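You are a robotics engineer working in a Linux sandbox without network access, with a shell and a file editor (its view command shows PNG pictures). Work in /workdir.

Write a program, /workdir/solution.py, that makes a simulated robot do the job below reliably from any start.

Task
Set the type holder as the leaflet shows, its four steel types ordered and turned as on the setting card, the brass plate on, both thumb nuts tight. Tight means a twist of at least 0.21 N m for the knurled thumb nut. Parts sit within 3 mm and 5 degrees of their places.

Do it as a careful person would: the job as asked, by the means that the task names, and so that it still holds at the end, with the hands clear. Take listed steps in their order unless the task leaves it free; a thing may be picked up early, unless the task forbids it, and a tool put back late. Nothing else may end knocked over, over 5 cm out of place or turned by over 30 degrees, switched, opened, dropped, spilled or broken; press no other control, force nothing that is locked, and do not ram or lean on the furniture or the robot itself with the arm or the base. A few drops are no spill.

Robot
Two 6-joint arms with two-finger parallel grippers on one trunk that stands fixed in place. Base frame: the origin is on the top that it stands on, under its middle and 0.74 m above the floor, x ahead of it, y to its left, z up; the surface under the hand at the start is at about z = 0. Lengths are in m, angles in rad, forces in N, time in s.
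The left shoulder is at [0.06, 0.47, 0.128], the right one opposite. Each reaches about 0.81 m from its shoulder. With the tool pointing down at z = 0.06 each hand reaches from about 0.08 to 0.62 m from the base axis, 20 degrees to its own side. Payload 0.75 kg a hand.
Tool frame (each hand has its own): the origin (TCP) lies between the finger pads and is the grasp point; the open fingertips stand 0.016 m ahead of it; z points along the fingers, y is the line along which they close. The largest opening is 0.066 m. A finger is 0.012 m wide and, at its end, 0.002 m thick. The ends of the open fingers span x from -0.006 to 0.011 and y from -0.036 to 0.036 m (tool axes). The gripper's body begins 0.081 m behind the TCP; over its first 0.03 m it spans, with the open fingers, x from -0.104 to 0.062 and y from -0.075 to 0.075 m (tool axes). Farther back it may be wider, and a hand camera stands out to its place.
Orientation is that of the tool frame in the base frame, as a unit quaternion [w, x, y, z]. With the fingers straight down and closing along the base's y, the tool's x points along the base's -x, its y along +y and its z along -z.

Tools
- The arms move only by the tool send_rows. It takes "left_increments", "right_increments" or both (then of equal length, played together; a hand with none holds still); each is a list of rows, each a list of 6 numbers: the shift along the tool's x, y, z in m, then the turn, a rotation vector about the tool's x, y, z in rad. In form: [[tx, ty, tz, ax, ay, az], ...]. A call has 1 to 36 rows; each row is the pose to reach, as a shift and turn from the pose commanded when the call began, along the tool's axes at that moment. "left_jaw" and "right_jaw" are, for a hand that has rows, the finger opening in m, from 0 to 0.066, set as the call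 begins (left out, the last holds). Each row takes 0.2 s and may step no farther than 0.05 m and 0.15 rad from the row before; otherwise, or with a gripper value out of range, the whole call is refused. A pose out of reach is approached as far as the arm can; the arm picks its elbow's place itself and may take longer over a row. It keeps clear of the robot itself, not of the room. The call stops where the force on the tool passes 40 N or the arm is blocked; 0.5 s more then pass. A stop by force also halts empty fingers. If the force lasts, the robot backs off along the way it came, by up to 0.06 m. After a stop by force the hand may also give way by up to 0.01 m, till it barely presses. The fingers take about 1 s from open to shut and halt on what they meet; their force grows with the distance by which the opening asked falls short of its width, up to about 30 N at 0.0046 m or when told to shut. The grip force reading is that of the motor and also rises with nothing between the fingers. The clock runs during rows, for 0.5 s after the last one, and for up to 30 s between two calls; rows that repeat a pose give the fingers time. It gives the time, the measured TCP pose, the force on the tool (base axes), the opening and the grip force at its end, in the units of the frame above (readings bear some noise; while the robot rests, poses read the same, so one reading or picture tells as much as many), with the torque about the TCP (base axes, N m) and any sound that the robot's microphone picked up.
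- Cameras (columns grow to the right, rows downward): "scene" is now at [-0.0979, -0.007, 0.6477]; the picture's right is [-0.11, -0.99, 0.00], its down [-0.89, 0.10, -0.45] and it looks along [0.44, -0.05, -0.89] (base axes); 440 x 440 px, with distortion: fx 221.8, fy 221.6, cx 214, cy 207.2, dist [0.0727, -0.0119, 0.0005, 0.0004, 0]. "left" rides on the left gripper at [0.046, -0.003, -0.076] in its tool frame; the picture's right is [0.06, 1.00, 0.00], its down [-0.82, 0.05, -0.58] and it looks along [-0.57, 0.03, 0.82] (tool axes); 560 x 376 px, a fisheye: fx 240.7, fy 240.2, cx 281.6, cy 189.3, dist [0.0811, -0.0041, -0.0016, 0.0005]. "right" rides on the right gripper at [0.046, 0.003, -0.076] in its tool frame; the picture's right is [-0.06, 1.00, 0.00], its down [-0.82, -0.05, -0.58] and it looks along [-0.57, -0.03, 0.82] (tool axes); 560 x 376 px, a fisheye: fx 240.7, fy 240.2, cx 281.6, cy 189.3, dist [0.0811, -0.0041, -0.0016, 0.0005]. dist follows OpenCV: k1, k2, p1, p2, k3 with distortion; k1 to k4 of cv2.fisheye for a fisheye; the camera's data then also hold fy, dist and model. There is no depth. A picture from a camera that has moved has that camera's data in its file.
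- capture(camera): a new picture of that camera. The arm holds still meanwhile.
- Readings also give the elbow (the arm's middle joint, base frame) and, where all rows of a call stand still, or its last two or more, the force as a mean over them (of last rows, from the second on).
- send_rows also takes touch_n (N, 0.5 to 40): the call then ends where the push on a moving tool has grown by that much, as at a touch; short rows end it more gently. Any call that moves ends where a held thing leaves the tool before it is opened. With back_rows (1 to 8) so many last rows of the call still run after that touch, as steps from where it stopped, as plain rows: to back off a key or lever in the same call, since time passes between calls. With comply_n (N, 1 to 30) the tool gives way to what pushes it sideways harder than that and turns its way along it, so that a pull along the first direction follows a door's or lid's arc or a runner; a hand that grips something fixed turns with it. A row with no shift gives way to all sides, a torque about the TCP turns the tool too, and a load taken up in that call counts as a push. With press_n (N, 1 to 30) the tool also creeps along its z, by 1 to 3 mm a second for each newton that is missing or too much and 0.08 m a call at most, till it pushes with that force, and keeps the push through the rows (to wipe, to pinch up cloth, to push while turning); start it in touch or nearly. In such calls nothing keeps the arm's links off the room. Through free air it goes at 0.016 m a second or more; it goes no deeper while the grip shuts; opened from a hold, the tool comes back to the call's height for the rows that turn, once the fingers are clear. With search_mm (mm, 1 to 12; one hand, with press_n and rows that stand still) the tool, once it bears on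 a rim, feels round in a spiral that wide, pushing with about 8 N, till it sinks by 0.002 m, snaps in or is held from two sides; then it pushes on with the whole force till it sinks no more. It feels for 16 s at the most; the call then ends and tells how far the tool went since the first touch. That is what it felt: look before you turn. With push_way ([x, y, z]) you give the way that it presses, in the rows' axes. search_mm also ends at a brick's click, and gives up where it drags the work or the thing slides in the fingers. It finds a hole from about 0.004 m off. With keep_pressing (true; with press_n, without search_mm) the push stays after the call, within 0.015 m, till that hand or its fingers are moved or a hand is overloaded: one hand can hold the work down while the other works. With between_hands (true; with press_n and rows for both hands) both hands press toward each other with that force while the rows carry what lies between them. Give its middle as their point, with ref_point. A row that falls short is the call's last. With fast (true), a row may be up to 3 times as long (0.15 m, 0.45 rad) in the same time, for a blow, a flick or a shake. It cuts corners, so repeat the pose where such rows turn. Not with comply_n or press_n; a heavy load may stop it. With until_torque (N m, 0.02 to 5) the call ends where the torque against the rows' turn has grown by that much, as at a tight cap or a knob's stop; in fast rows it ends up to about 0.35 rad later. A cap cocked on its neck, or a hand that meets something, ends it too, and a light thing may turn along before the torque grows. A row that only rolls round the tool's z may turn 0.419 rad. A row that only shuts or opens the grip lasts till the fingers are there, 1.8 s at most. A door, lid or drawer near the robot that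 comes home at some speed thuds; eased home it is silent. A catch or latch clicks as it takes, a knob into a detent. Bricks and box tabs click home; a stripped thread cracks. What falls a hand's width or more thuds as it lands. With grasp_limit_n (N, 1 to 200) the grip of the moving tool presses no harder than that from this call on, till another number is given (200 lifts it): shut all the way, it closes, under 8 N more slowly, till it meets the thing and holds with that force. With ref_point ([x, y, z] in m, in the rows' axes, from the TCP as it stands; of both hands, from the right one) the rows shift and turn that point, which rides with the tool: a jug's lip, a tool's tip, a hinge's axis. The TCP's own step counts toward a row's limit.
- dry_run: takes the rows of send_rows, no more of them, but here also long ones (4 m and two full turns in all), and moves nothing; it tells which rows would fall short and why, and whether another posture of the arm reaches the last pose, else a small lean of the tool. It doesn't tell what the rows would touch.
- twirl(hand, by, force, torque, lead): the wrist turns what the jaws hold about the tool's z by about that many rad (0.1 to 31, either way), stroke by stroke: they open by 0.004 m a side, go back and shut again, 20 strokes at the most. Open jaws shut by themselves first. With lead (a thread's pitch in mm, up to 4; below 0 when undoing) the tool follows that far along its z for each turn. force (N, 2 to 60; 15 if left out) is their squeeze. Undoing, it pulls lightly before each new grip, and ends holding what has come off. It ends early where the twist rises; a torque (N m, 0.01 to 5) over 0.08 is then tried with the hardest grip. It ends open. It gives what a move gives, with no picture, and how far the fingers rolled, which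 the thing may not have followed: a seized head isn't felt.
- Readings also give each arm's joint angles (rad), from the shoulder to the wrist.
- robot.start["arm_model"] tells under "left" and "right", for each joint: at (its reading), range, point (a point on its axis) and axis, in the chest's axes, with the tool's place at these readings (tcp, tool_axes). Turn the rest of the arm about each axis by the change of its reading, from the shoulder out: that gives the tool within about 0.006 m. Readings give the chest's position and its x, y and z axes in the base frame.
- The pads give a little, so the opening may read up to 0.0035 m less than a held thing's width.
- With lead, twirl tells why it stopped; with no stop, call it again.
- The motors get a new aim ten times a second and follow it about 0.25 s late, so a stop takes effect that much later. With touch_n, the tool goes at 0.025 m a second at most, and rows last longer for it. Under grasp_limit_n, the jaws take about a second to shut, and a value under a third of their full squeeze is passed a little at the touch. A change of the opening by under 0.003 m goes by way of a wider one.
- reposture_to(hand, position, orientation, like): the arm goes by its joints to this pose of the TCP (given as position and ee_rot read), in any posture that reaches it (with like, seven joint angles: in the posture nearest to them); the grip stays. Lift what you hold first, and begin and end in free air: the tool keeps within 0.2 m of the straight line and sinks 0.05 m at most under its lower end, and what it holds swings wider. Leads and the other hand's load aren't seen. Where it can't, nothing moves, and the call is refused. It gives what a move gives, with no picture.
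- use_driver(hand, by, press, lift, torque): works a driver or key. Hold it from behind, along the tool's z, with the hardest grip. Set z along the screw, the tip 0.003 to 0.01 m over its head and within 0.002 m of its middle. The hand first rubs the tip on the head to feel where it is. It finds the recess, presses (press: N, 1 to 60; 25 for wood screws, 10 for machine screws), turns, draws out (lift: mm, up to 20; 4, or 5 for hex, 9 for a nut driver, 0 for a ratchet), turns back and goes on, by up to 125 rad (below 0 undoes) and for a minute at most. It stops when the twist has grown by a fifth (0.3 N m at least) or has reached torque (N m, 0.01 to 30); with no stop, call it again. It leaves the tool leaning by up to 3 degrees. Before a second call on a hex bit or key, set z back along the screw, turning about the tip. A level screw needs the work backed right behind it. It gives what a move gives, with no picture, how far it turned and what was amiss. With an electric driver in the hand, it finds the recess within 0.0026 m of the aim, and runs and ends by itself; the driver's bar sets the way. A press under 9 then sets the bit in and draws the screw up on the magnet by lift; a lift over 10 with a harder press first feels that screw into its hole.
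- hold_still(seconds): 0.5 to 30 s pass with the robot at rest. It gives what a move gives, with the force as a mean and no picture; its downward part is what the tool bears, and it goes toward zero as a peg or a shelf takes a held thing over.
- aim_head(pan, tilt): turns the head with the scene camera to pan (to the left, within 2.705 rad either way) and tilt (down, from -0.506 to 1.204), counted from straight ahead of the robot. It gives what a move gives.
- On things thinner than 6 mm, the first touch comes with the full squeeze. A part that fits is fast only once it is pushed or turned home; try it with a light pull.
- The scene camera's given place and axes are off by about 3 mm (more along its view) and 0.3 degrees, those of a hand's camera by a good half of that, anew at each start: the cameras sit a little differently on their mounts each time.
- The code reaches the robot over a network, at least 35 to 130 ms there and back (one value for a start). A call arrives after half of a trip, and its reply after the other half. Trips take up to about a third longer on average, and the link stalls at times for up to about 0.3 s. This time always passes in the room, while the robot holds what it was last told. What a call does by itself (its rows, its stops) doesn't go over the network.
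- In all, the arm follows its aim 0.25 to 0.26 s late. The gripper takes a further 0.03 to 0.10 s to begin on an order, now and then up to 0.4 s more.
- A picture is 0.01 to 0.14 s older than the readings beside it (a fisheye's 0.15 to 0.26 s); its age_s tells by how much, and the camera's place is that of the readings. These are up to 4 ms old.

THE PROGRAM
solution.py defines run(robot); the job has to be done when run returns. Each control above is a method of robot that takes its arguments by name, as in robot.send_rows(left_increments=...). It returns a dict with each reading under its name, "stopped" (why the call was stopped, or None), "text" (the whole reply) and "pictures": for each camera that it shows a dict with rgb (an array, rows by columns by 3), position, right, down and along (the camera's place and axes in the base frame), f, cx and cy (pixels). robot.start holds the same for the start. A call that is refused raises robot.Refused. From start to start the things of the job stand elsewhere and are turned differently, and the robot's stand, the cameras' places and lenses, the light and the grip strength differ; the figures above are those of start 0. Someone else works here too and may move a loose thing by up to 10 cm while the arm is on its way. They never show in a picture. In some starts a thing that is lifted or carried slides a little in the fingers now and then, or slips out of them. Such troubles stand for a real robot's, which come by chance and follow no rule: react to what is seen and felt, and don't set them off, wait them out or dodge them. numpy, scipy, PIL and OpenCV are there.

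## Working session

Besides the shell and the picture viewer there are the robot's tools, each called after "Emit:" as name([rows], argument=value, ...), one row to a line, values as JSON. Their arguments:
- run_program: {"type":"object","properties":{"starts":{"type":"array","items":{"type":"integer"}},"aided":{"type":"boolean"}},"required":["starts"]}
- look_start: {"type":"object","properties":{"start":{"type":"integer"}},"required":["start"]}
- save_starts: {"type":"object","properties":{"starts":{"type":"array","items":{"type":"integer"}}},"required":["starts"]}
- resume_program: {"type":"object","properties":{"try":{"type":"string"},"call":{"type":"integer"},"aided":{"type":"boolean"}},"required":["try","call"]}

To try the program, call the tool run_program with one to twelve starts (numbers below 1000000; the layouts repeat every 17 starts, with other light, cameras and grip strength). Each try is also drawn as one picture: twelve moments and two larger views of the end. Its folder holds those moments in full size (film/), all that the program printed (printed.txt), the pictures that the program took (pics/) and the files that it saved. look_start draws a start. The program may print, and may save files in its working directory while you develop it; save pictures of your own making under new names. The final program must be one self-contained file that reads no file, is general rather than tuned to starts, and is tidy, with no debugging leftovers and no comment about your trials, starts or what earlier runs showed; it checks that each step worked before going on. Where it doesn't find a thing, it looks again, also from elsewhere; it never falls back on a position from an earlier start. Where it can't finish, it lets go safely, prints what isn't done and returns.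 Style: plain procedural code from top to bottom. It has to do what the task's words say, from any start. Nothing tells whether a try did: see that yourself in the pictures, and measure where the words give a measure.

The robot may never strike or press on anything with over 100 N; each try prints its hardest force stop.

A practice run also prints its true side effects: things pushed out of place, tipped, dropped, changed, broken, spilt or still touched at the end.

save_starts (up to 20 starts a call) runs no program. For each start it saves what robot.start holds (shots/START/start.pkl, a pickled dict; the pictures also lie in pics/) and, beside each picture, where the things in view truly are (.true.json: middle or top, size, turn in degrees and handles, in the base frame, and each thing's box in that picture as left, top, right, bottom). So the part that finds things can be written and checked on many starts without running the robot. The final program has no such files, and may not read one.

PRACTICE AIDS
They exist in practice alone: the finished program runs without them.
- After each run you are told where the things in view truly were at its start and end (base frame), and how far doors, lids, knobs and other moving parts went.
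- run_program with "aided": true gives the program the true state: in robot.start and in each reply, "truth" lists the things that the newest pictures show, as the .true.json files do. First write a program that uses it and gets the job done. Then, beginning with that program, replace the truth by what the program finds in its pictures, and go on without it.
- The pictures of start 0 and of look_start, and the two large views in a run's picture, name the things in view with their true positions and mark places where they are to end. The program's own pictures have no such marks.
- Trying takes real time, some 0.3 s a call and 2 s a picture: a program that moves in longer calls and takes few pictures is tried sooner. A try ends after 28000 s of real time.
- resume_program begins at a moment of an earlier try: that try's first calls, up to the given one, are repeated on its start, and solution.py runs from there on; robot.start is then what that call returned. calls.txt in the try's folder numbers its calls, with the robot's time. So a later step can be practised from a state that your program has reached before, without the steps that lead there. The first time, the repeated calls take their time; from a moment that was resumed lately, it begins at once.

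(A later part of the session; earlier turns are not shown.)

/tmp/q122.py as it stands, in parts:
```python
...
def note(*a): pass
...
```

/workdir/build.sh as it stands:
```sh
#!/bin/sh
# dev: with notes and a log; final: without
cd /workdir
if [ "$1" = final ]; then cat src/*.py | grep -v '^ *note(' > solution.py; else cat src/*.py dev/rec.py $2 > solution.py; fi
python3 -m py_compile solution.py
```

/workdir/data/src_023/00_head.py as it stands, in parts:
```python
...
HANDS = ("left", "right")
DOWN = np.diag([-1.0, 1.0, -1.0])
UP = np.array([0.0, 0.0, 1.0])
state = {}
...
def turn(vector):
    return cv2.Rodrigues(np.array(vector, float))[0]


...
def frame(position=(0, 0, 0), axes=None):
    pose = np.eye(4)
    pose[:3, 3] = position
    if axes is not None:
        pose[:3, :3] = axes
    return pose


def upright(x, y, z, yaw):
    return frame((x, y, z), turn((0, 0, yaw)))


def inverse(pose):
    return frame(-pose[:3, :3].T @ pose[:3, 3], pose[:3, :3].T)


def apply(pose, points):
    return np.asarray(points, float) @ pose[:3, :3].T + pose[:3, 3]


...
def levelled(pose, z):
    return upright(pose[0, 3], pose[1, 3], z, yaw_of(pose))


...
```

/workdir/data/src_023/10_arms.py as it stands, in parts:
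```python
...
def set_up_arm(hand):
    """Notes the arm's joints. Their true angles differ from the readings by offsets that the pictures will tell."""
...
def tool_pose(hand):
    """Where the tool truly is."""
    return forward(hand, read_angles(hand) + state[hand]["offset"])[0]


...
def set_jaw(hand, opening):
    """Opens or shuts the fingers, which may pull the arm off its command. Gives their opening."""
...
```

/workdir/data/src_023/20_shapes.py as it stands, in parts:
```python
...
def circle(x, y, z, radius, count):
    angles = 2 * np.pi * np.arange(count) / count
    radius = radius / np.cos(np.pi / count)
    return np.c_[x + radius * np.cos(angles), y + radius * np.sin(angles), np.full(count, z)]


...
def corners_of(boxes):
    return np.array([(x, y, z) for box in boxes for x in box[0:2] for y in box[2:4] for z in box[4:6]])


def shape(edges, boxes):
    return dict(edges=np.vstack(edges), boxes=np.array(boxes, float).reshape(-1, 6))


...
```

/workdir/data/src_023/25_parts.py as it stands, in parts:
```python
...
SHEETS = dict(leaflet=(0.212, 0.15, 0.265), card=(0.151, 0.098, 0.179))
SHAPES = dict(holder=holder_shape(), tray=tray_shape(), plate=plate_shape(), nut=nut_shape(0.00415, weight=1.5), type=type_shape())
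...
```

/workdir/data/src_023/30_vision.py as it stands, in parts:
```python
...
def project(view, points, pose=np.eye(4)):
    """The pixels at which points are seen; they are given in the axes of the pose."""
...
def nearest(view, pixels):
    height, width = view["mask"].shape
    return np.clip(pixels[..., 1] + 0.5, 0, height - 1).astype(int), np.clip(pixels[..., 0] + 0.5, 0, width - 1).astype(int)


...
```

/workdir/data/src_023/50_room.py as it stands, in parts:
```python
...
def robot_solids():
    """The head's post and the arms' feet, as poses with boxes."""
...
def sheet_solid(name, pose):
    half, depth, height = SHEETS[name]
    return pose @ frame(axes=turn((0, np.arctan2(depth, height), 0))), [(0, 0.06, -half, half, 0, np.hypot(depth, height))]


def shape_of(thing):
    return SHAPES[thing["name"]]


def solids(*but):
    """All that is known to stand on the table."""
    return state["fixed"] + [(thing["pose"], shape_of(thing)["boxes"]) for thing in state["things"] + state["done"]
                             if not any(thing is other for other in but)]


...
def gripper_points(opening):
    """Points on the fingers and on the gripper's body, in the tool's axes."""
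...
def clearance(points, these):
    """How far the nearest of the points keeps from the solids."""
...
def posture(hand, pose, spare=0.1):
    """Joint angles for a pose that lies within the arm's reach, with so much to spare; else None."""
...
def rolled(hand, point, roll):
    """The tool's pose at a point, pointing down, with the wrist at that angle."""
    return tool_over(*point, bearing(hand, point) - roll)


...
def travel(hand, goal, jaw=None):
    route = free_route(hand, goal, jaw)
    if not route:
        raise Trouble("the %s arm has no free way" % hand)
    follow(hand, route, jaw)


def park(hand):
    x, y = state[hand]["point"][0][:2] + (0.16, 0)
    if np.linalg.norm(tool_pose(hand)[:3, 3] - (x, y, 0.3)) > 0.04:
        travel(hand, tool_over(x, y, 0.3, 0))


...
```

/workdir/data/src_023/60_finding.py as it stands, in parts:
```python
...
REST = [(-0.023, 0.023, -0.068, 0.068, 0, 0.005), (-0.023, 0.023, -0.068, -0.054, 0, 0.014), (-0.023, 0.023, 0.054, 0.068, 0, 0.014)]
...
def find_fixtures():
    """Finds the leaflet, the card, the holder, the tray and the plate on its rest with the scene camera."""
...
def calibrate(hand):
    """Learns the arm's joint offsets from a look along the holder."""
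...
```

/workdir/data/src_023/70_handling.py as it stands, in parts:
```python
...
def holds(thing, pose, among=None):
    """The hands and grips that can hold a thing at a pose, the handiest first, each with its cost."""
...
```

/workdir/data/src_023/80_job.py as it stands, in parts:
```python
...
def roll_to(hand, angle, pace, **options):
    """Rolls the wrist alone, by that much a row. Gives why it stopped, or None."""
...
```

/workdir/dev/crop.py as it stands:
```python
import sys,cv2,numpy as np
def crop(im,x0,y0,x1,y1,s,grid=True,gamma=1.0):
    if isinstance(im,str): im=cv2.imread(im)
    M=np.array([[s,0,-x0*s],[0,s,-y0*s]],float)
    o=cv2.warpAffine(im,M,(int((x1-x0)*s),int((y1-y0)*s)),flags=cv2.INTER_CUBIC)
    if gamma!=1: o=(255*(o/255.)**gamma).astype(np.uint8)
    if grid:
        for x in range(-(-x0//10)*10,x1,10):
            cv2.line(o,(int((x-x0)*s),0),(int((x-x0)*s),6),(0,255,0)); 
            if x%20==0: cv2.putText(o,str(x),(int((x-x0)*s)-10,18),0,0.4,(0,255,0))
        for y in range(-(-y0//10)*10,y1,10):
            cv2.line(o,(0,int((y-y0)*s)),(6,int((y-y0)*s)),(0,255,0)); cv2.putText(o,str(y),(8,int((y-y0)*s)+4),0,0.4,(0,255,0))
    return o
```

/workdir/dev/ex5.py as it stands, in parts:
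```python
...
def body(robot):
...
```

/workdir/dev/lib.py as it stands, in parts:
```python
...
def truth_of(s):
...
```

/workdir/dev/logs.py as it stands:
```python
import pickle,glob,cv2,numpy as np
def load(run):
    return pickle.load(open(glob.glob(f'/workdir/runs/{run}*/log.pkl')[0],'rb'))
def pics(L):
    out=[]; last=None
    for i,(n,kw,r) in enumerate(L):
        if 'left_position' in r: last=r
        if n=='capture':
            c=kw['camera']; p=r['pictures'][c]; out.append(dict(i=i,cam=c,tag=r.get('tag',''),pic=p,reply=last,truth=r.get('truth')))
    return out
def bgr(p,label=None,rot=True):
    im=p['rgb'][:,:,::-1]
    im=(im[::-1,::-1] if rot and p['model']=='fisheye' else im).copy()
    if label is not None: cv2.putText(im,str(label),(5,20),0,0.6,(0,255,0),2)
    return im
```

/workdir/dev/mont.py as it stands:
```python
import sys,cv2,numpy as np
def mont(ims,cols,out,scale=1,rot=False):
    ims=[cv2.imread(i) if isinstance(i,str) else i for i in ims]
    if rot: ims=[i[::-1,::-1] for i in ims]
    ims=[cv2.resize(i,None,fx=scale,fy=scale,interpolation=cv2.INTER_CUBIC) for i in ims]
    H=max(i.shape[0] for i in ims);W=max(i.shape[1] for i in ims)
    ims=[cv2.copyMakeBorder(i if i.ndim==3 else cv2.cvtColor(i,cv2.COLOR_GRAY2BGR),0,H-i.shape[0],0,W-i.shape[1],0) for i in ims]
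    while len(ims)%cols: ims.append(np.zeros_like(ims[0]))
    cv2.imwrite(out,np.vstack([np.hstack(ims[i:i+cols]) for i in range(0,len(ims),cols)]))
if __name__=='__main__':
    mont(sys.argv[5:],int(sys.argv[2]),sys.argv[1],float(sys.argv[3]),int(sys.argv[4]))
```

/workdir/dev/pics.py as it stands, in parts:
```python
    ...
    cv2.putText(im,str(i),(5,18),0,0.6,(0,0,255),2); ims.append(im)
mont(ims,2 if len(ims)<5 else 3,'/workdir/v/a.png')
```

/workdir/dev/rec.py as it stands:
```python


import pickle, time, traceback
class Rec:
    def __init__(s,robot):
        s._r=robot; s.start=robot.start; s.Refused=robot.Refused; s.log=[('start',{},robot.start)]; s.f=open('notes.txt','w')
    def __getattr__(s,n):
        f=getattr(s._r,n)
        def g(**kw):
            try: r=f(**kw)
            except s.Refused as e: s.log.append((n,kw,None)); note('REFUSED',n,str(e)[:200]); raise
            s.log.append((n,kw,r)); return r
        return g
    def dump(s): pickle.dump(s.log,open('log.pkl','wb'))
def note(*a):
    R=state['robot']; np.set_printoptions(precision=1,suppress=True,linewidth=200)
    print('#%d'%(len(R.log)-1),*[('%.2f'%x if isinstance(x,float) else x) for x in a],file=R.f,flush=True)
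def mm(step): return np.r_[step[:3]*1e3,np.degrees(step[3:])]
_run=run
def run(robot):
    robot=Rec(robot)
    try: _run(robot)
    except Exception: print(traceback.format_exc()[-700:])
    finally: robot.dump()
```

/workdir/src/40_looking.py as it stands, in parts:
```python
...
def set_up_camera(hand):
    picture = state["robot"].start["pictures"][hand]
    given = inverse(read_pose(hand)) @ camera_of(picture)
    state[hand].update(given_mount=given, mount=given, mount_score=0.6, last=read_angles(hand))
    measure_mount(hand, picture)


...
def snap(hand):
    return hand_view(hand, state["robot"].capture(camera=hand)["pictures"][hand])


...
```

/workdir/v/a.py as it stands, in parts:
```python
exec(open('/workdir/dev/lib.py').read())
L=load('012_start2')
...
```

```bash
cd /workdir && cat dev/lib.py | head -60; cat > dev/x_body.py <<'EOF'

def _run(robot):
    cv2.setNumThreads(1)
    state.update(robot=robot, reply=robot.start, fixed=[], things=[], done=[], unfound=0, tried=[])
    for hand in HANDS:
        set_up_arm(hand)
        set_up_camera(hand)
    state.update(fixed=robot_solids(), things=[])
    find_fixtures()
    for hand in HANDS[::-1]:
        calibrate(hand)
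    park("left")
    at = np.array([0.22, -0.12, 0.14])
    travel("right", rolled("right", at, 0), 0.036)
    # left camera looks along -y, a little downward
    axes = turn((0, 0, -np.pi / 2 + 0.15)) @ turn((0, -0.55, 0)) @ turn((0, 0, np.pi)) @ DOWN
    axes2 = turn((0, 0, -np.pi / 2 + 0.15)) @ turn((0, -0.75, 0)) @ DOWN
    for a in (axes, axes2):
        note(a @ np.array([-0.57, 0, 0.82]), posture("left", frame((0.2, 0.12, 0.24), a)))
    a = max((axes, axes2), key=lambda a: -(a @ np.array([-0.57, 0, 0.82]))[1])
    travel("left", frame((0.2, 0.12, 0.24), a), 0.066)
    out = []
    for jaw in (0.036, 0.066):
        set_jaw("right", jaw)
        for roll in np.arange(-2.4, 2.5, 0.4) if jaw < 0.05 else (2.4, 1.6, 0.8, 0):
            roll_to("right", roll, 0.3)
            v = snap("left")
            out.append(dict(view={k: v[k] for k in ('rgb','mask','camera','model','dist','f','fy','cx','cy')}, tool=tool_pose("right"), jaw=jaw))
    pickle.dump(out, open("body.pkl", "wb"))
EOF
./build.sh dev dev/x_body.py
```

```text
import sys,os,json,time; sys.path.insert(0,'/workdir/dev')
for f in sorted(os.listdir('/workdir/src')):
    if f<os.environ.get('UPTO','9'): exec(compile(open('/workdir/src/'+f).read(),f,'exec'))
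from logs import *
from mont import mont
from crop import crop
cv2.setNumThreads(1)
np.set_printoptions(precision=4,suppress=True,linewidth=180)
def overlay(view,items,scale=3,box=None,label=None,pad=15,gamma=0.8,showmask=False,dot=16):
    im=view['rgb'][:,:,::-1].copy()
    if showmask: im[view['mask']==0]=im[view['mask']==0]//2+np.array([60,0,0],np.uint8)
    outs=[outline(view,m,p) for m,p in items]
    outs=[[a[view['mask'][nearest(view,o[1])]>0] for a in o] for o in outs]
    if box is None:
        allp=np.vstack([o[1] for o in outs]+[np.zeros((0,2))])
        if not len(allp): allp=np.array([[280,188.]])
        box=(int(allp[:,0].min()-pad),int(allp[:,1].min()-pad),int(allp[:,0].max()+pad),int(allp[:,1].max()+pad))
    elif isinstance(box,str): box=(0,0,im.shape[1],im.shape[0])
    elif np.isscalar(box):
        c=outs[0][1].mean(0) if len(outs[0][1]) else np.array([280,188]); c=c.astype(int); box=(c[0]-box,c[1]-box,c[0]+box,c[1]+box)
    o=crop(im,*box,scale,grid=False,gamma=gamma)
    for e,px,n in outs:
        for ee,q in zip(e,px):
            c={0:(0,255,255),1:(0,255,0),-1:(255,120,0)}[int(ee[12])]
            if dot: cv2.circle(o,(int((q[0]-box[0])*scale*16),int((q[1]-box[1])*scale*16)),dot,c,-1,cv2.LINE_AA,4)
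    if view['model']=='fisheye': o=o[::-1,::-1].copy()
    if label is not None: cv2.putText(o,str(label),(3,14),0,0.5,(0,0,255),2)
    return o
def truth_of(s):
    T={}
    for c in ('scene','left','right'):
        for t in json.load(open(f'/workdir/shots/{s%17}/pics/000_{c}.true.json'))['things']: T.setdefault((t['name'],tuple(t['centre'])),t)
    T=list(T.values()); g=lambda n:[t for t in T if n in t['name']]
    P=lambda t,z=0:upright(*t['centre'][:2],z,np.radians(t['yaw']+90))
    p=g('plate')[0]['centre']
    return dict(types=[P(t) for t in g('steel')],lying=[t['centre'][2]<.015 for t in g('steel')],nuts=[P(t) for t in g('nut')],plate=P(g('plate')[0],.014),card=P(g('card')[0]),leaflet=P(g('leaflet')[0]),
                holder=upright(round((p[0]+.037)*20)/20,round((p[1]+.26+.03)*20)/20-.03,0,0))
def param_fit(make,d,items,free,reaches,sig=0.003):
    # items: [view, pose, expected, doubt]
    d=dict(d); d0=dict(d)
    for reach in reaches:
        m=make(d); E=m['edges']; m2=dict(m,edges=np.c_[E,np.arange(len(E))])
        ms=[make(dict(d,**{k:d[k]+1e-7}))['edges'] for k in free]; D=np.array([(e[:,:3]-E[:,:3])/1e-7 if len(e)==len(E) else 0*E[:,:3] for e in ms]); n=len(free); blocks=[]
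        for v,pose,exp,doubt in items:
            e,px,nr=outline(v,m2,pose); k=v['mask'][nearest(v,px)]>0; e,px,nr=e[k],px[k],nr[k]
            o,pw=match(v,e,px,nr,reach)
            push=np.array([((project(v,e[:,:3]+1e-5*a,pose)-px)*nr).sum(1) for a in np.eye(3)]).T/1e-5
            Pi=np.linalg.inv(doubt)
            blocks.append((-o,np.c_[push,np.cross(e[:,:3],push)],(D[:,e[:,15].astype(int)]*push).sum(2).T,pw*e[:,14],Pi@step_between(exp,pose),Pi,e[:,14].sum()))
        sd=np.zeros(n); sp=np.zeros((len(items),6))
        for sc in (.6,.4,.3,.3):
            A=np.eye(n)/sig**2; bb=np.array([d[k]-d0[k] for k in free])/sig**2; st=[]
            for i,(r,jp,jd,w,pull,Pi,_) in enumerate(blocks):
                w=w/(1+((r+jp@sp[i]+jd@sd)/(sc*reach))**2)**2
                Hp=(jp.T*w)@jp+Pi; Hx=(jp.T*w)@jd; gp=(jp.T*w)@r+pull; Hi=np.linalg.inv(Hp)
                A+=(jd.T*w)@jd-Hx.T@Hi@Hx; bb+=(jd.T*w)@r-Hx.T@Hi@gp; st.append((Hi,Hx,gp))
            sd=-np.linalg.solve(A,bb); sp=np.array([-Hi@(gp+Hx@sd) for Hi,Hx,gp in st])
        for k,s in zip(free,sd): d[k]+=s
        for it,s in zip(items,sp): it[1]=nudged(it[1],s)
    print('score',round(np.mean([(w*np.exp(-(r+jp@s+jd@sd)**2)).sum()/t for (r,jp,jd,w,_,_,t),s in zip(blocks,sp)]),3),{k:round(float(v)*1000,2) for k,v in d.items() if k in free})
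```

Emit:
run_program(starts=[1])

```text
start 1: the program ran to its end; ended at 68 s after 57 calls; force stops 0; side effects: none; picture: runs/024_start1/film.png
truly, at the start (base frame, m): steel type middle [0.153, 0.047, 0.021], turned 79.0 degrees; steel type middle [0.339, 0.211, 0.021], turned 65.0 degrees; steel type middle [0.285, 0.131, 0.021], turned 165.0 degrees; steel type middle [0.335, 0.096, 0.021], turned -69.0 degrees; brass retaining plate middle [0.212, -0.29, 0.017], turned -91.0 degrees; knurled thumb nut middle [0.336, -0.046, 0.008], turned 18.0 degrees; knurled thumb nut middle [0.29, -0.38, 0.008], turned -18.0 degrees; type holder leaflet middle [0.539, -0.273, 0.133], turned -83.0 degrees; setting card middle [0.468, 0.126, 0.089], turned -97.0 degrees
truly, at the end (base frame, m): steel type middle [0.153, 0.047, 0.021], turned 79.0 degrees; steel type middle [0.339, 0.211, 0.021], turned 65.0 degrees; steel type middle [0.285, 0.131, 0.021], turned 165.0 degrees; steel type middle [0.335, 0.096, 0.021], turned -69.0 degrees; brass retaining plate middle [0.212, -0.29, 0.017], turned -91.0 degrees; knurled thumb nut middle [0.336, -0.046, 0.008], turned 18.0 degrees; knurled thumb nut middle [0.29, -0.38, 0.008], turned -18.0 degrees; setting card middle [0.468, 0.126, 0.089], turned -97.0 degrees; type holder leaflet middle [0.539, -0.273, 0.133], turned -83.0 degrees
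```

```bash
cd /workdir && cp runs/024_start1/body.pkl data/ && cat > /tmp/b1.py <<'EOF'
exec(open('/workdir/dev/lib.py').read())
import pickle
B=pickle.load(open('/workdir/data/body.pkl','rb'))
ims=[]
for i in (0,2,4,6,8,10,13,14,15):
    b=B[i]; v=b['view']; im=(255*(v['rgb'][:,:,::-1]/255.)**0.55).astype(np.uint8)
    S=2; im=cv2.resize(im,None,fx=S,fy=S,interpolation=cv2.INTER_CUBIC)
    for q in project(v,gripper_points(b['jaw']),b['tool']): cv2.circle(im,(int(q[0]*S),int(q[1]*S)),1,(0,255,0),-1)
    im=im[::-1,::-1][0:520,300:820].copy(); cv2.putText(im,str(i),(5,18),0,0.6,(0,0,255),2)
    ims.append(im)
mont(ims,3,'/workdir/v/a.png')
EOF
python3 /tmp/b1.py
```

```text
(no output)
```

View /workdir/v/a.png

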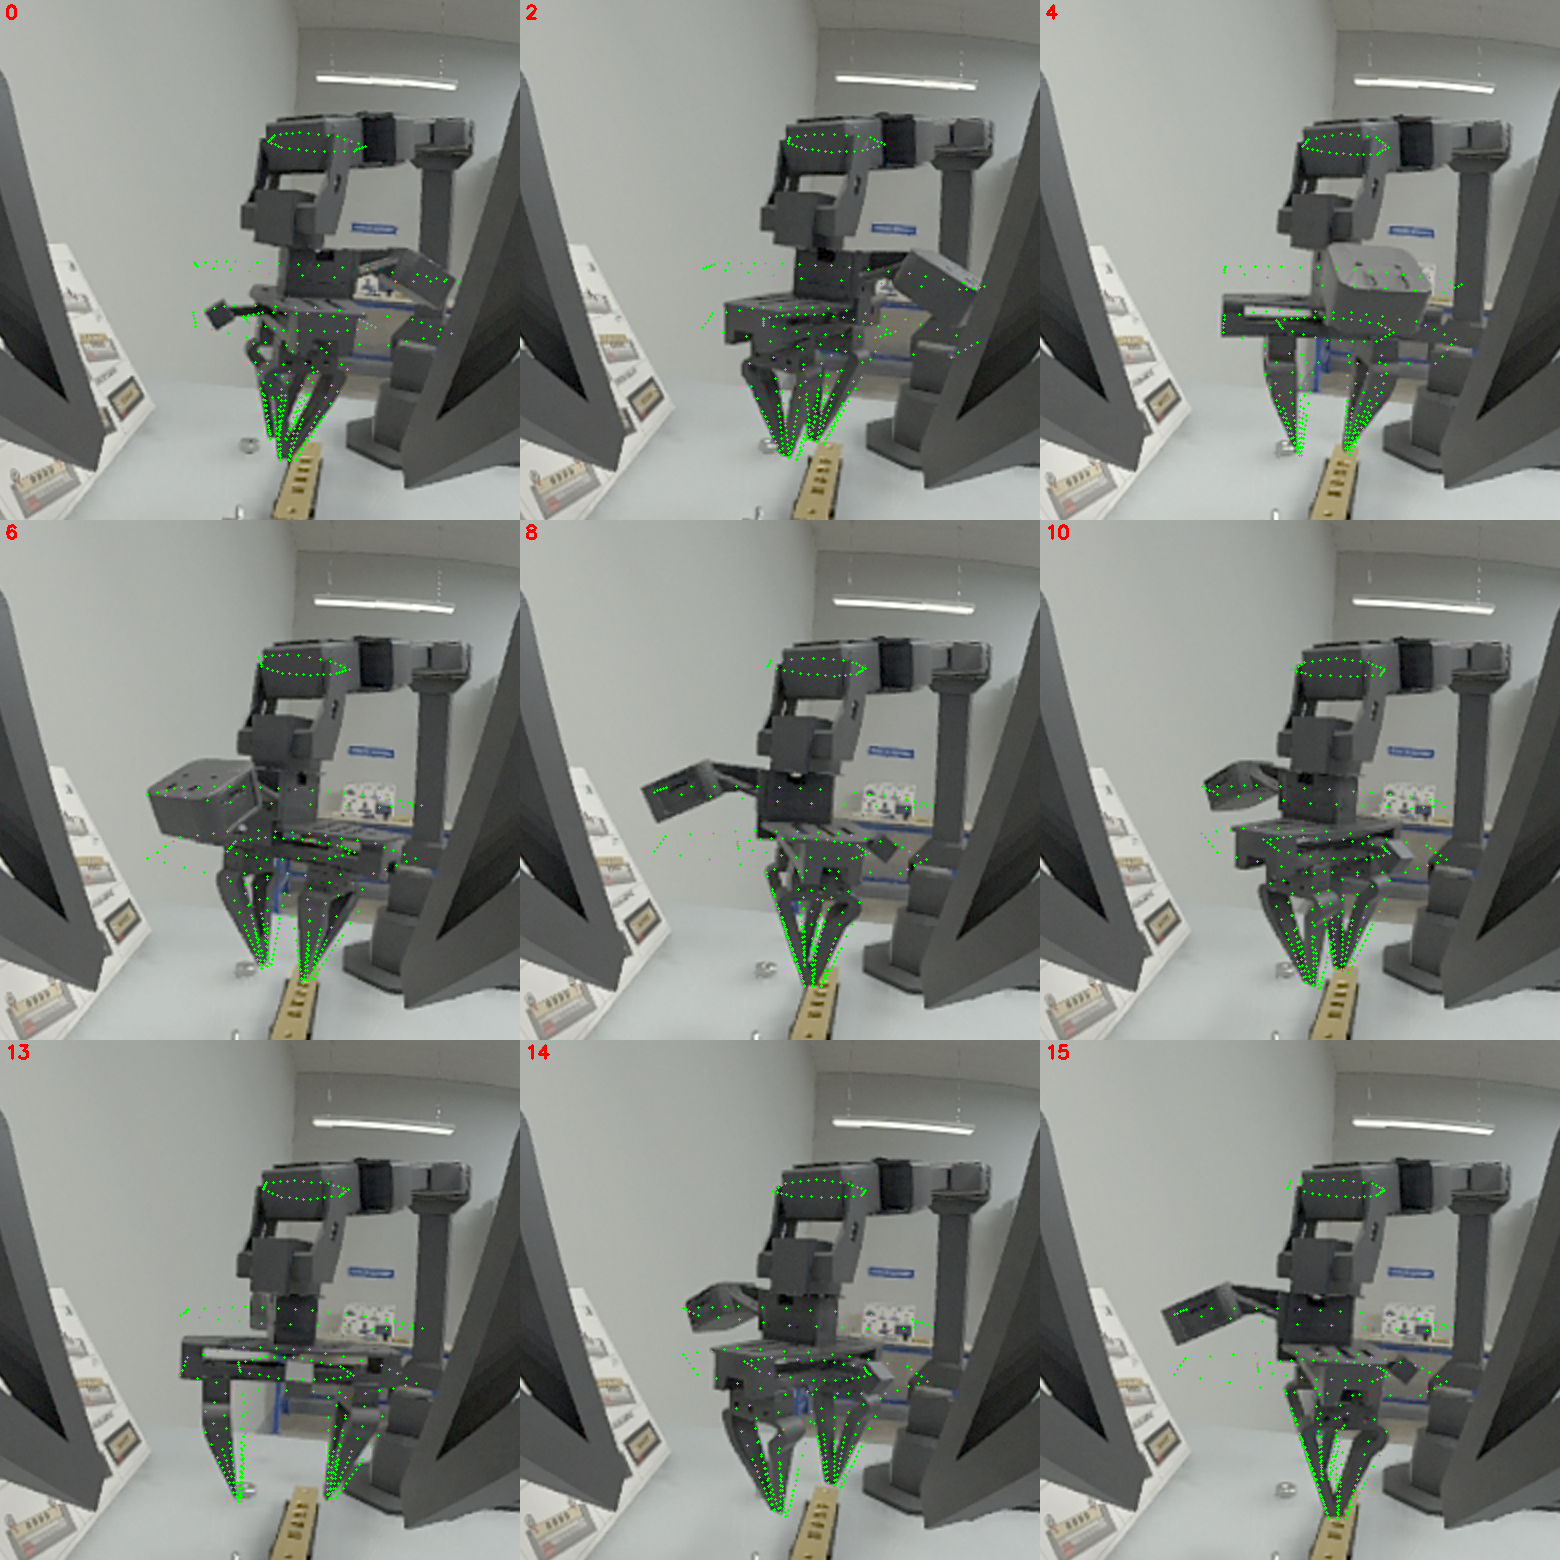

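```bash
cd /workdir && cat > /tmp/b2.py <<'EOF'
exec(open('/workdir/dev/lib.py').read())
import pickle
B=pickle.load(open('/workdir/data/body.pkl','rb'))
g=0.002
xs=np.arange(-0.13,0.1,g); ys=np.arange(-0.1,0.1,g); zs=np.arange(-0.26,0.03,g)
V=np.stack(np.meshgrid(xs,ys,zs,indexing='ij'),-1)
miss=np.zeros(V.shape[:3],int)
for b in B[:13]:
    v=b['view']; grey=v['rgb'].mean(2); rgb=v['rgb'].astype(float)
    dark=(grey<0.62*np.median(grey[230:330,330:400]))&(np.ptp(rgb,axis=2)<22)
    dark=cv2.morphologyEx(dark.astype(np.uint8),cv2.MORPH_CLOSE,np.ones((3,3)))
    px=project(v,V.reshape(-1,3),b['tool']); miss+=(1-dark[nearest(v,px)]).reshape(miss.shape)
H=miss<=1
def pic(A,ax,ay,name):
    im=cv2.resize((255-A*160).astype(np.uint8),None,fx=4,fy=4,interpolation=cv2.INTER_NEAREST); im=cv2.cvtColor(im,8)
    for k,a in enumerate((ay,ax)):
        for i,t in enumerate(a):
            if abs(t/0.02-round(t/0.02))<0.01:
                if k: cv2.line(im,(0,i*4+2),(999,i*4+2),(255,180,180)); cv2.putText(im,'%d'%round(t*1e3),(0,i*4),0,0.35,(0,0,255))
                else: cv2.line(im,(i*4+2,0),(i*4+2,999),(255,180,180)); cv2.putText(im,'%d'%round(t*1e3),(i*4-10,10),0,0.35,(0,0,255))
    cv2.putText(im,name,(30,30),0,0.5,(0,0,0)); return im
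ims=[pic(H.any(1).T,zs,xs,'x-z'),pic(H.any(0).T,zs,ys,'y-z')]
for z0,z1 in ((-0.066,-0.04),(-0.098,-0.068),(-0.135,-0.1),(-0.17,-0.137)):
    ims.append(pic(H[:,:,(zs>=z0)&(zs<=z1)].any(2).T,ys,xs,'x-y %d..%d'%(z0*1e3,z1*1e3)))
mont(ims,3,'/workdir/v/a.png')
EOF
python3 /tmp/b2.py
```

```text
(no output)
```

View /workdir/v/a.png

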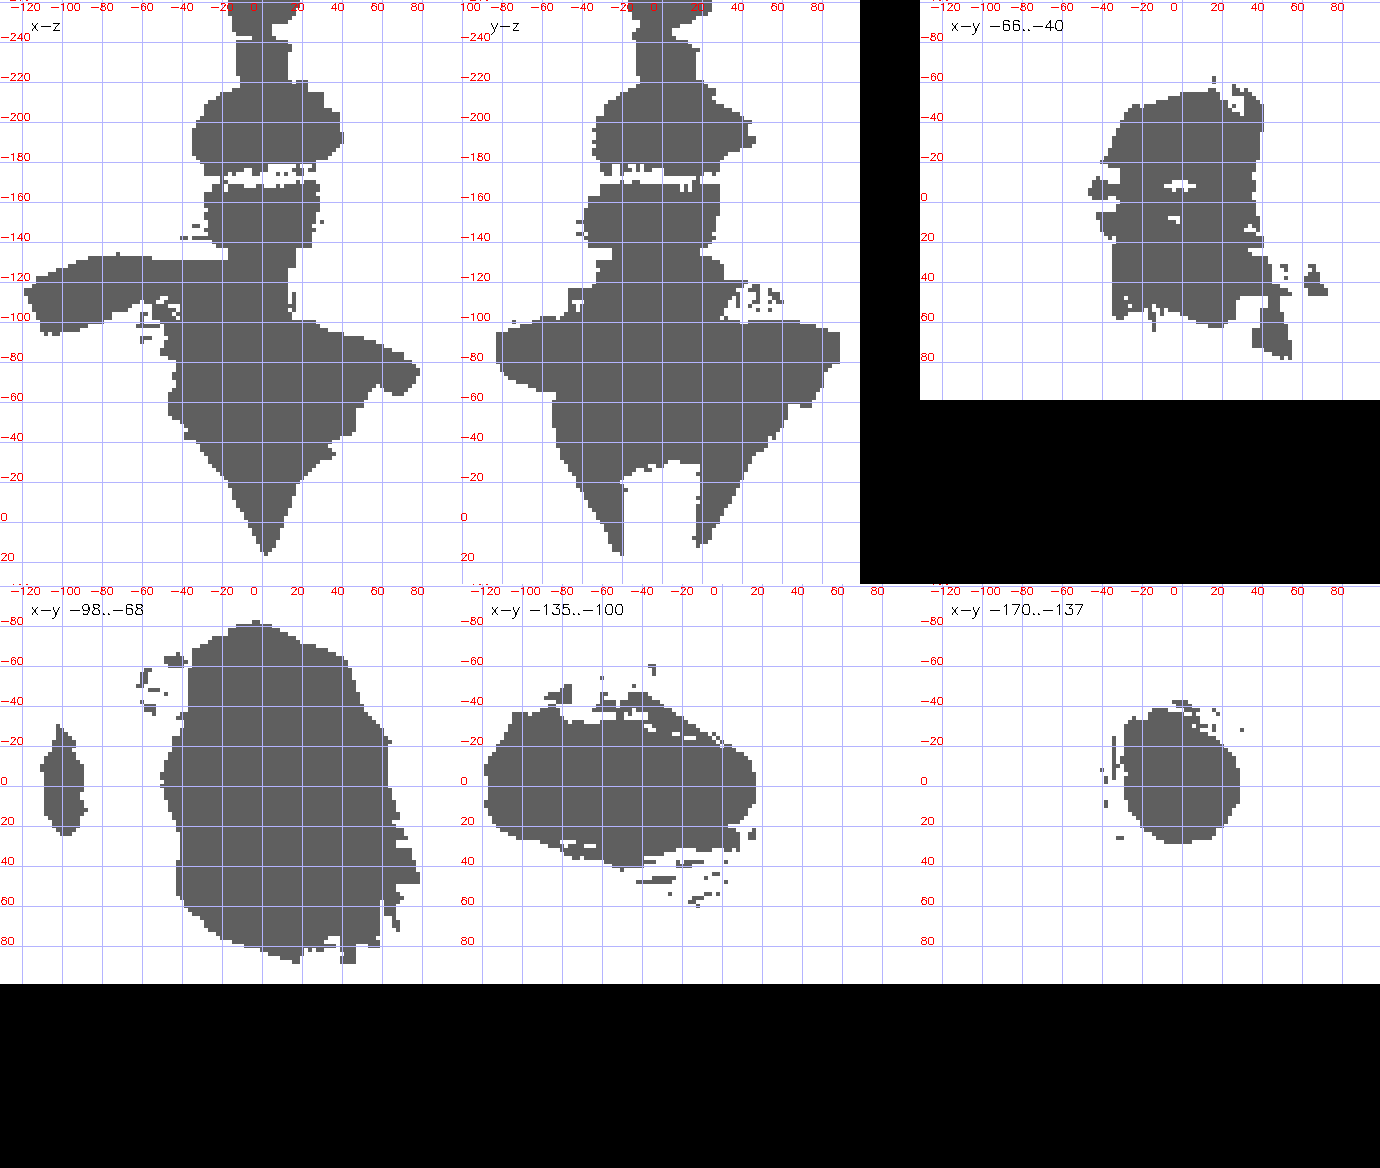

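```bash
cd /workdir && cat > /tmp/b3.py <<'EOF'
exec(open('/workdir/dev/lib.py').read())
import pickle,itertools
B=pickle.load(open('/workdir/data/body.pkl','rb'))
BODY=[(-0.028,0.032,-0.075,0.075,-0.098,-0.072),(0.032,0.064,-0.016,0.016,-0.095,-0.07),(-0.116,-0.03,-0.036,0.036,-0.136,-0.094),(-0.036,0.036,-0.036,0.036,-0.25,-0.098)]
ims=[]
for i in (0,1,3,4,5,7,8,9,12):
    b=B[i]; v=b['view']; im=(255*(v['rgb'][:,:,::-1]/255.)**0.5).astype(np.uint8)
    S=3; im=cv2.resize(im,None,fx=S,fy=S,interpolation=cv2.INTER_CUBIC)
    for box,col in zip(BODY,[(0,255,0),(0,255,255),(255,0,255),(255,200,0)]):
        c=corners_of([box])
        for a,d in itertools.combinations(c,2):
            if (a!=d).sum()==1: cv2.polylines(im,[((project(v,np.linspace(a,d,8),b['tool'])+0.5)*S).astype(np.int32)],False,col,1,cv2.LINE_AA)
    im=im[::-1,::-1][230:700,640:1180].copy(); cv2.putText(im,str(i),(5,18),0,0.6,(0,0,255),2)
    ims.append(im)
mont(ims,3,'/workdir/v/a.png')
EOF
python3 /tmp/b3.py
```

```text
(no output)
```

View /workdir/v/a.png

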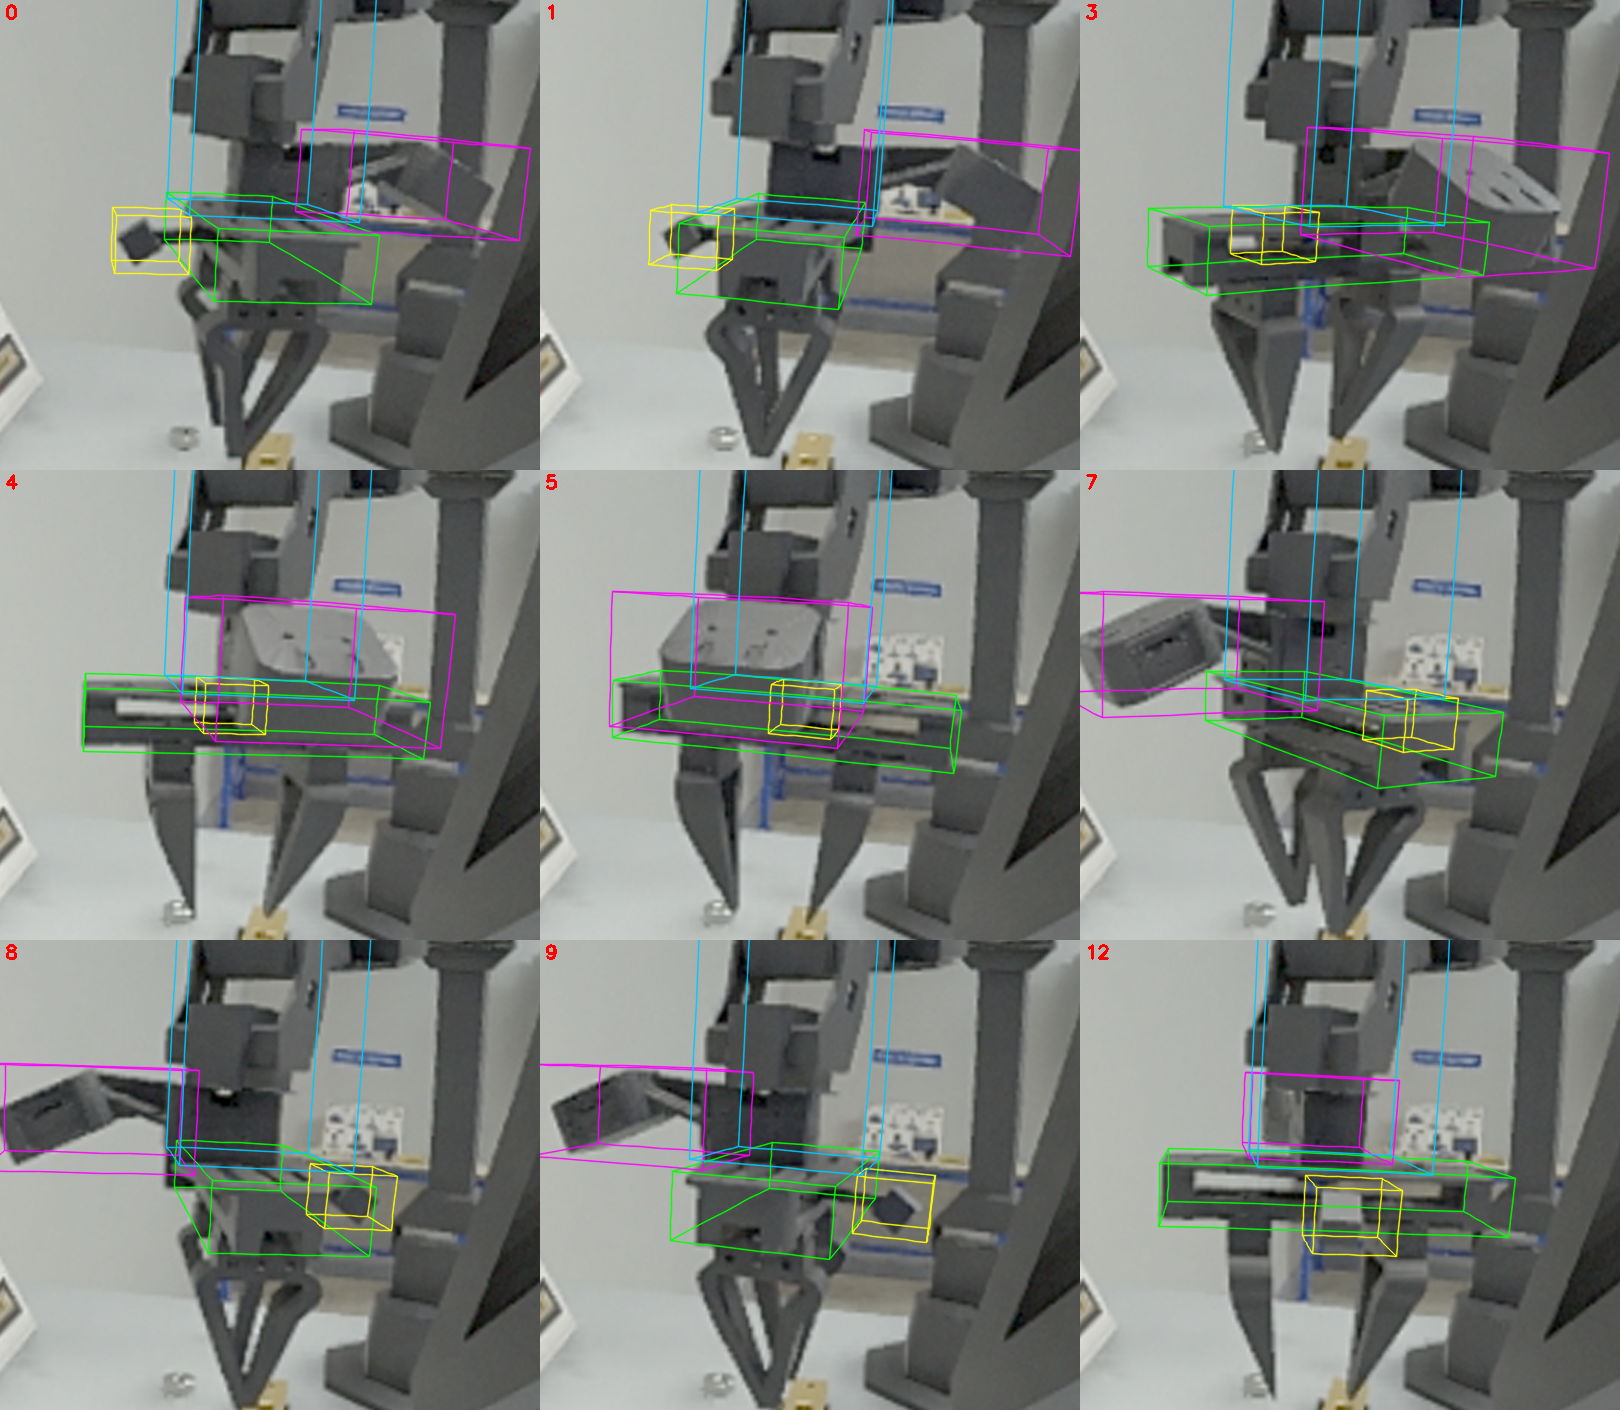

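```bash
cd /workdir && python3 - <<'EOF'
import pickle,cv2,numpy as np,json
log=pickle.load(open('/workdir/runs/023_start122/log.pkl','rb'))
ims=[]
for c in (440,497,501):
    p=list(log[c][2]['pictures'].values())[0]['rgb'][::-1,::-1,::-1]
    ims.append(cv2.resize((255*(p/255.)**0.7).astype(np.uint8),None,fx=1.4,fy=1.4))
ims.append(cv2.resize(cv2.imread('/workdir/start0/pics/000_left.png')[::-1,::-1],None,fx=1.4,fy=1.4))
cv2.imwrite('/workdir/v/a.png',np.vstack([np.hstack(ims[:2]),np.hstack(ims[2:])]))
print([t for t in json.load(open('/workdir/shots/3/pics/000_scene.true.json'))['things'] if 'card' in t['name'] or 'leaf' in t['name']])
EOF
```

```text
[{'name': 'setting card', 'centre': [0.491, 0.354, 0.089], 'size': [0.3, 0.143, 0.179], 'yaw': -109.0, 'tilt': 0, 'foot_top_z': [0.0, 0.179], 'box': [121, 98, 195, 173]}, {'name': 'type holder leaflet', 'centre': [0.46, -0.129, 0.133], 'size': [0.42, 0.193, 0.265], 'yaw': -86.0, 'tilt': 0, 'foot_top_z': [0.0, 0.265], 'box': [215, 96, 350, 188]}]
```

View /workdir/v/a.png

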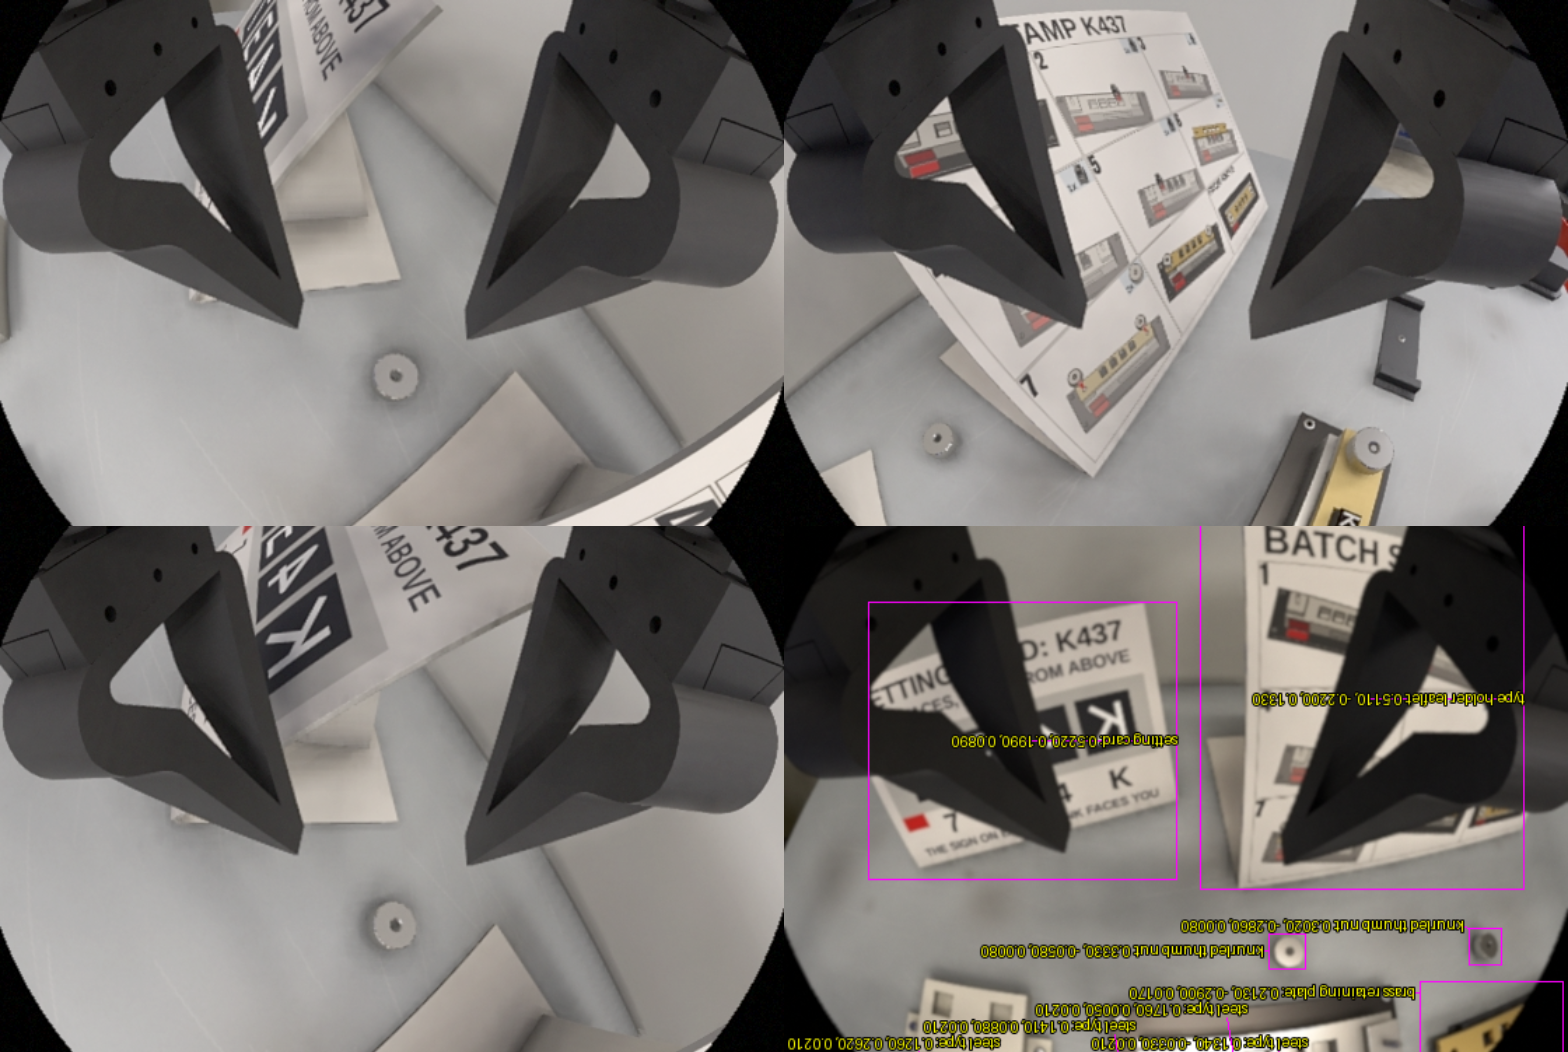

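```bash
cd /workdir && cat > dev/moved.py <<'EOF'
"""Offline: moves each loose thing by 4..10 cm and counts the places with no grip (no dry run)."""
exec(open('/workdir/dev/lib.py').read())
import pickle
def note(*a): pass
base=pickle.load(open('/workdir/data/state122.pkl','rb'))
def layout(s):
    state.clear(); state.update(pickle.loads(pickle.dumps(base))); T=truth_of(s)
    state.update(done=[],tried=[],holder=T['holder'],fixed=robot_solids())
    for h in HANDS: state[h]['offset']=np.zeros(6)
    for n,d in (('card',0.143),('leaflet',0.193)): state[n]=T[n]@frame((-d/2+0.003,0,0)); state['fixed'].append(sheet_solid(n,state[n]))
    tray=T['holder']@inverse(base['holder'])@base['tray']
    state['fixed']+=[(T['holder'],SHAPES['holder']['boxes']),(tray,SHAPES['tray']['boxes']),(levelled(T['plate'],0),REST)]
    state['things']=[dict(name='plate',pose=T['plate'])]+[dict(name='K',pose=p) for p in T['types']]+[dict(name='nut',pose=p) for p in T['nuts']]
def cases(n=6,seed=0,gap=0.015):
    rng=np.random.default_rng(seed)
    for s in range(17):
        layout(s)
        for thing in state['things'][1:]:
            p0=thing['pose']; k=0
            for _ in range(60):
                a=rng.uniform(0,7); r=rng.uniform(0.04,0.1)
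                thing['pose']=upright(p0[0,3]+r*np.cos(a),p0[1,3]+r*np.sin(a),0,rng.uniform(0,7))
                bases=[(state[n],[(0,d,-SHEETS[n][0],SHEETS[n][0],0,0.1)]) for n,d in (('card',0.143),('leaflet',0.193))]
                if clearance(apply(thing['pose'],shape_of(thing)['edges'][::5,:3]),solids(thing)+bases)>gap:
                    yield s,thing; k+=1
                    if k==n: break
            thing['pose']=p0
if __name__=='__main__':
    exec(open(sys.argv[1]).read()) if len(sys.argv)>1 else 0
    tot=bad=0
    for s,thing in cases():
        tot+=1
        state['things']=[t for t in state['things']]
        others=[t for t in state['things'] if thing['name']=='nut' and t['name']!='nut']
        keep=state['things']; state['things']=[t for t in keep if not any(t is o for o in others)]
        if not holds(thing,thing['pose']):
            bad+=1; pt=[thing['pose'][:3,3]+0.01*UP]
            print(s,thing['name'],thing['pose'][:2,3].round(3),'sheet %.3f robot %.3f'%(clearance(pt,[sheet_solid(n,state[n]) for n in SHEETS]),clearance(pt,robot_solids())))
        state['things']=keep
    print(bad,'of',tot)
EOF
time python3 dev/moved.py
```

```text
3 nut [0.463 0.121] sheet 0.050 robot 0.428
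3 nut [0.448 0.142] sheet 0.063 robot 0.403
3 nut [0.462 0.126] sheet 0.054 robot 0.423
3 of 612
real	9m16.648s
user	9m3.252s
sys	0m0.209s
```

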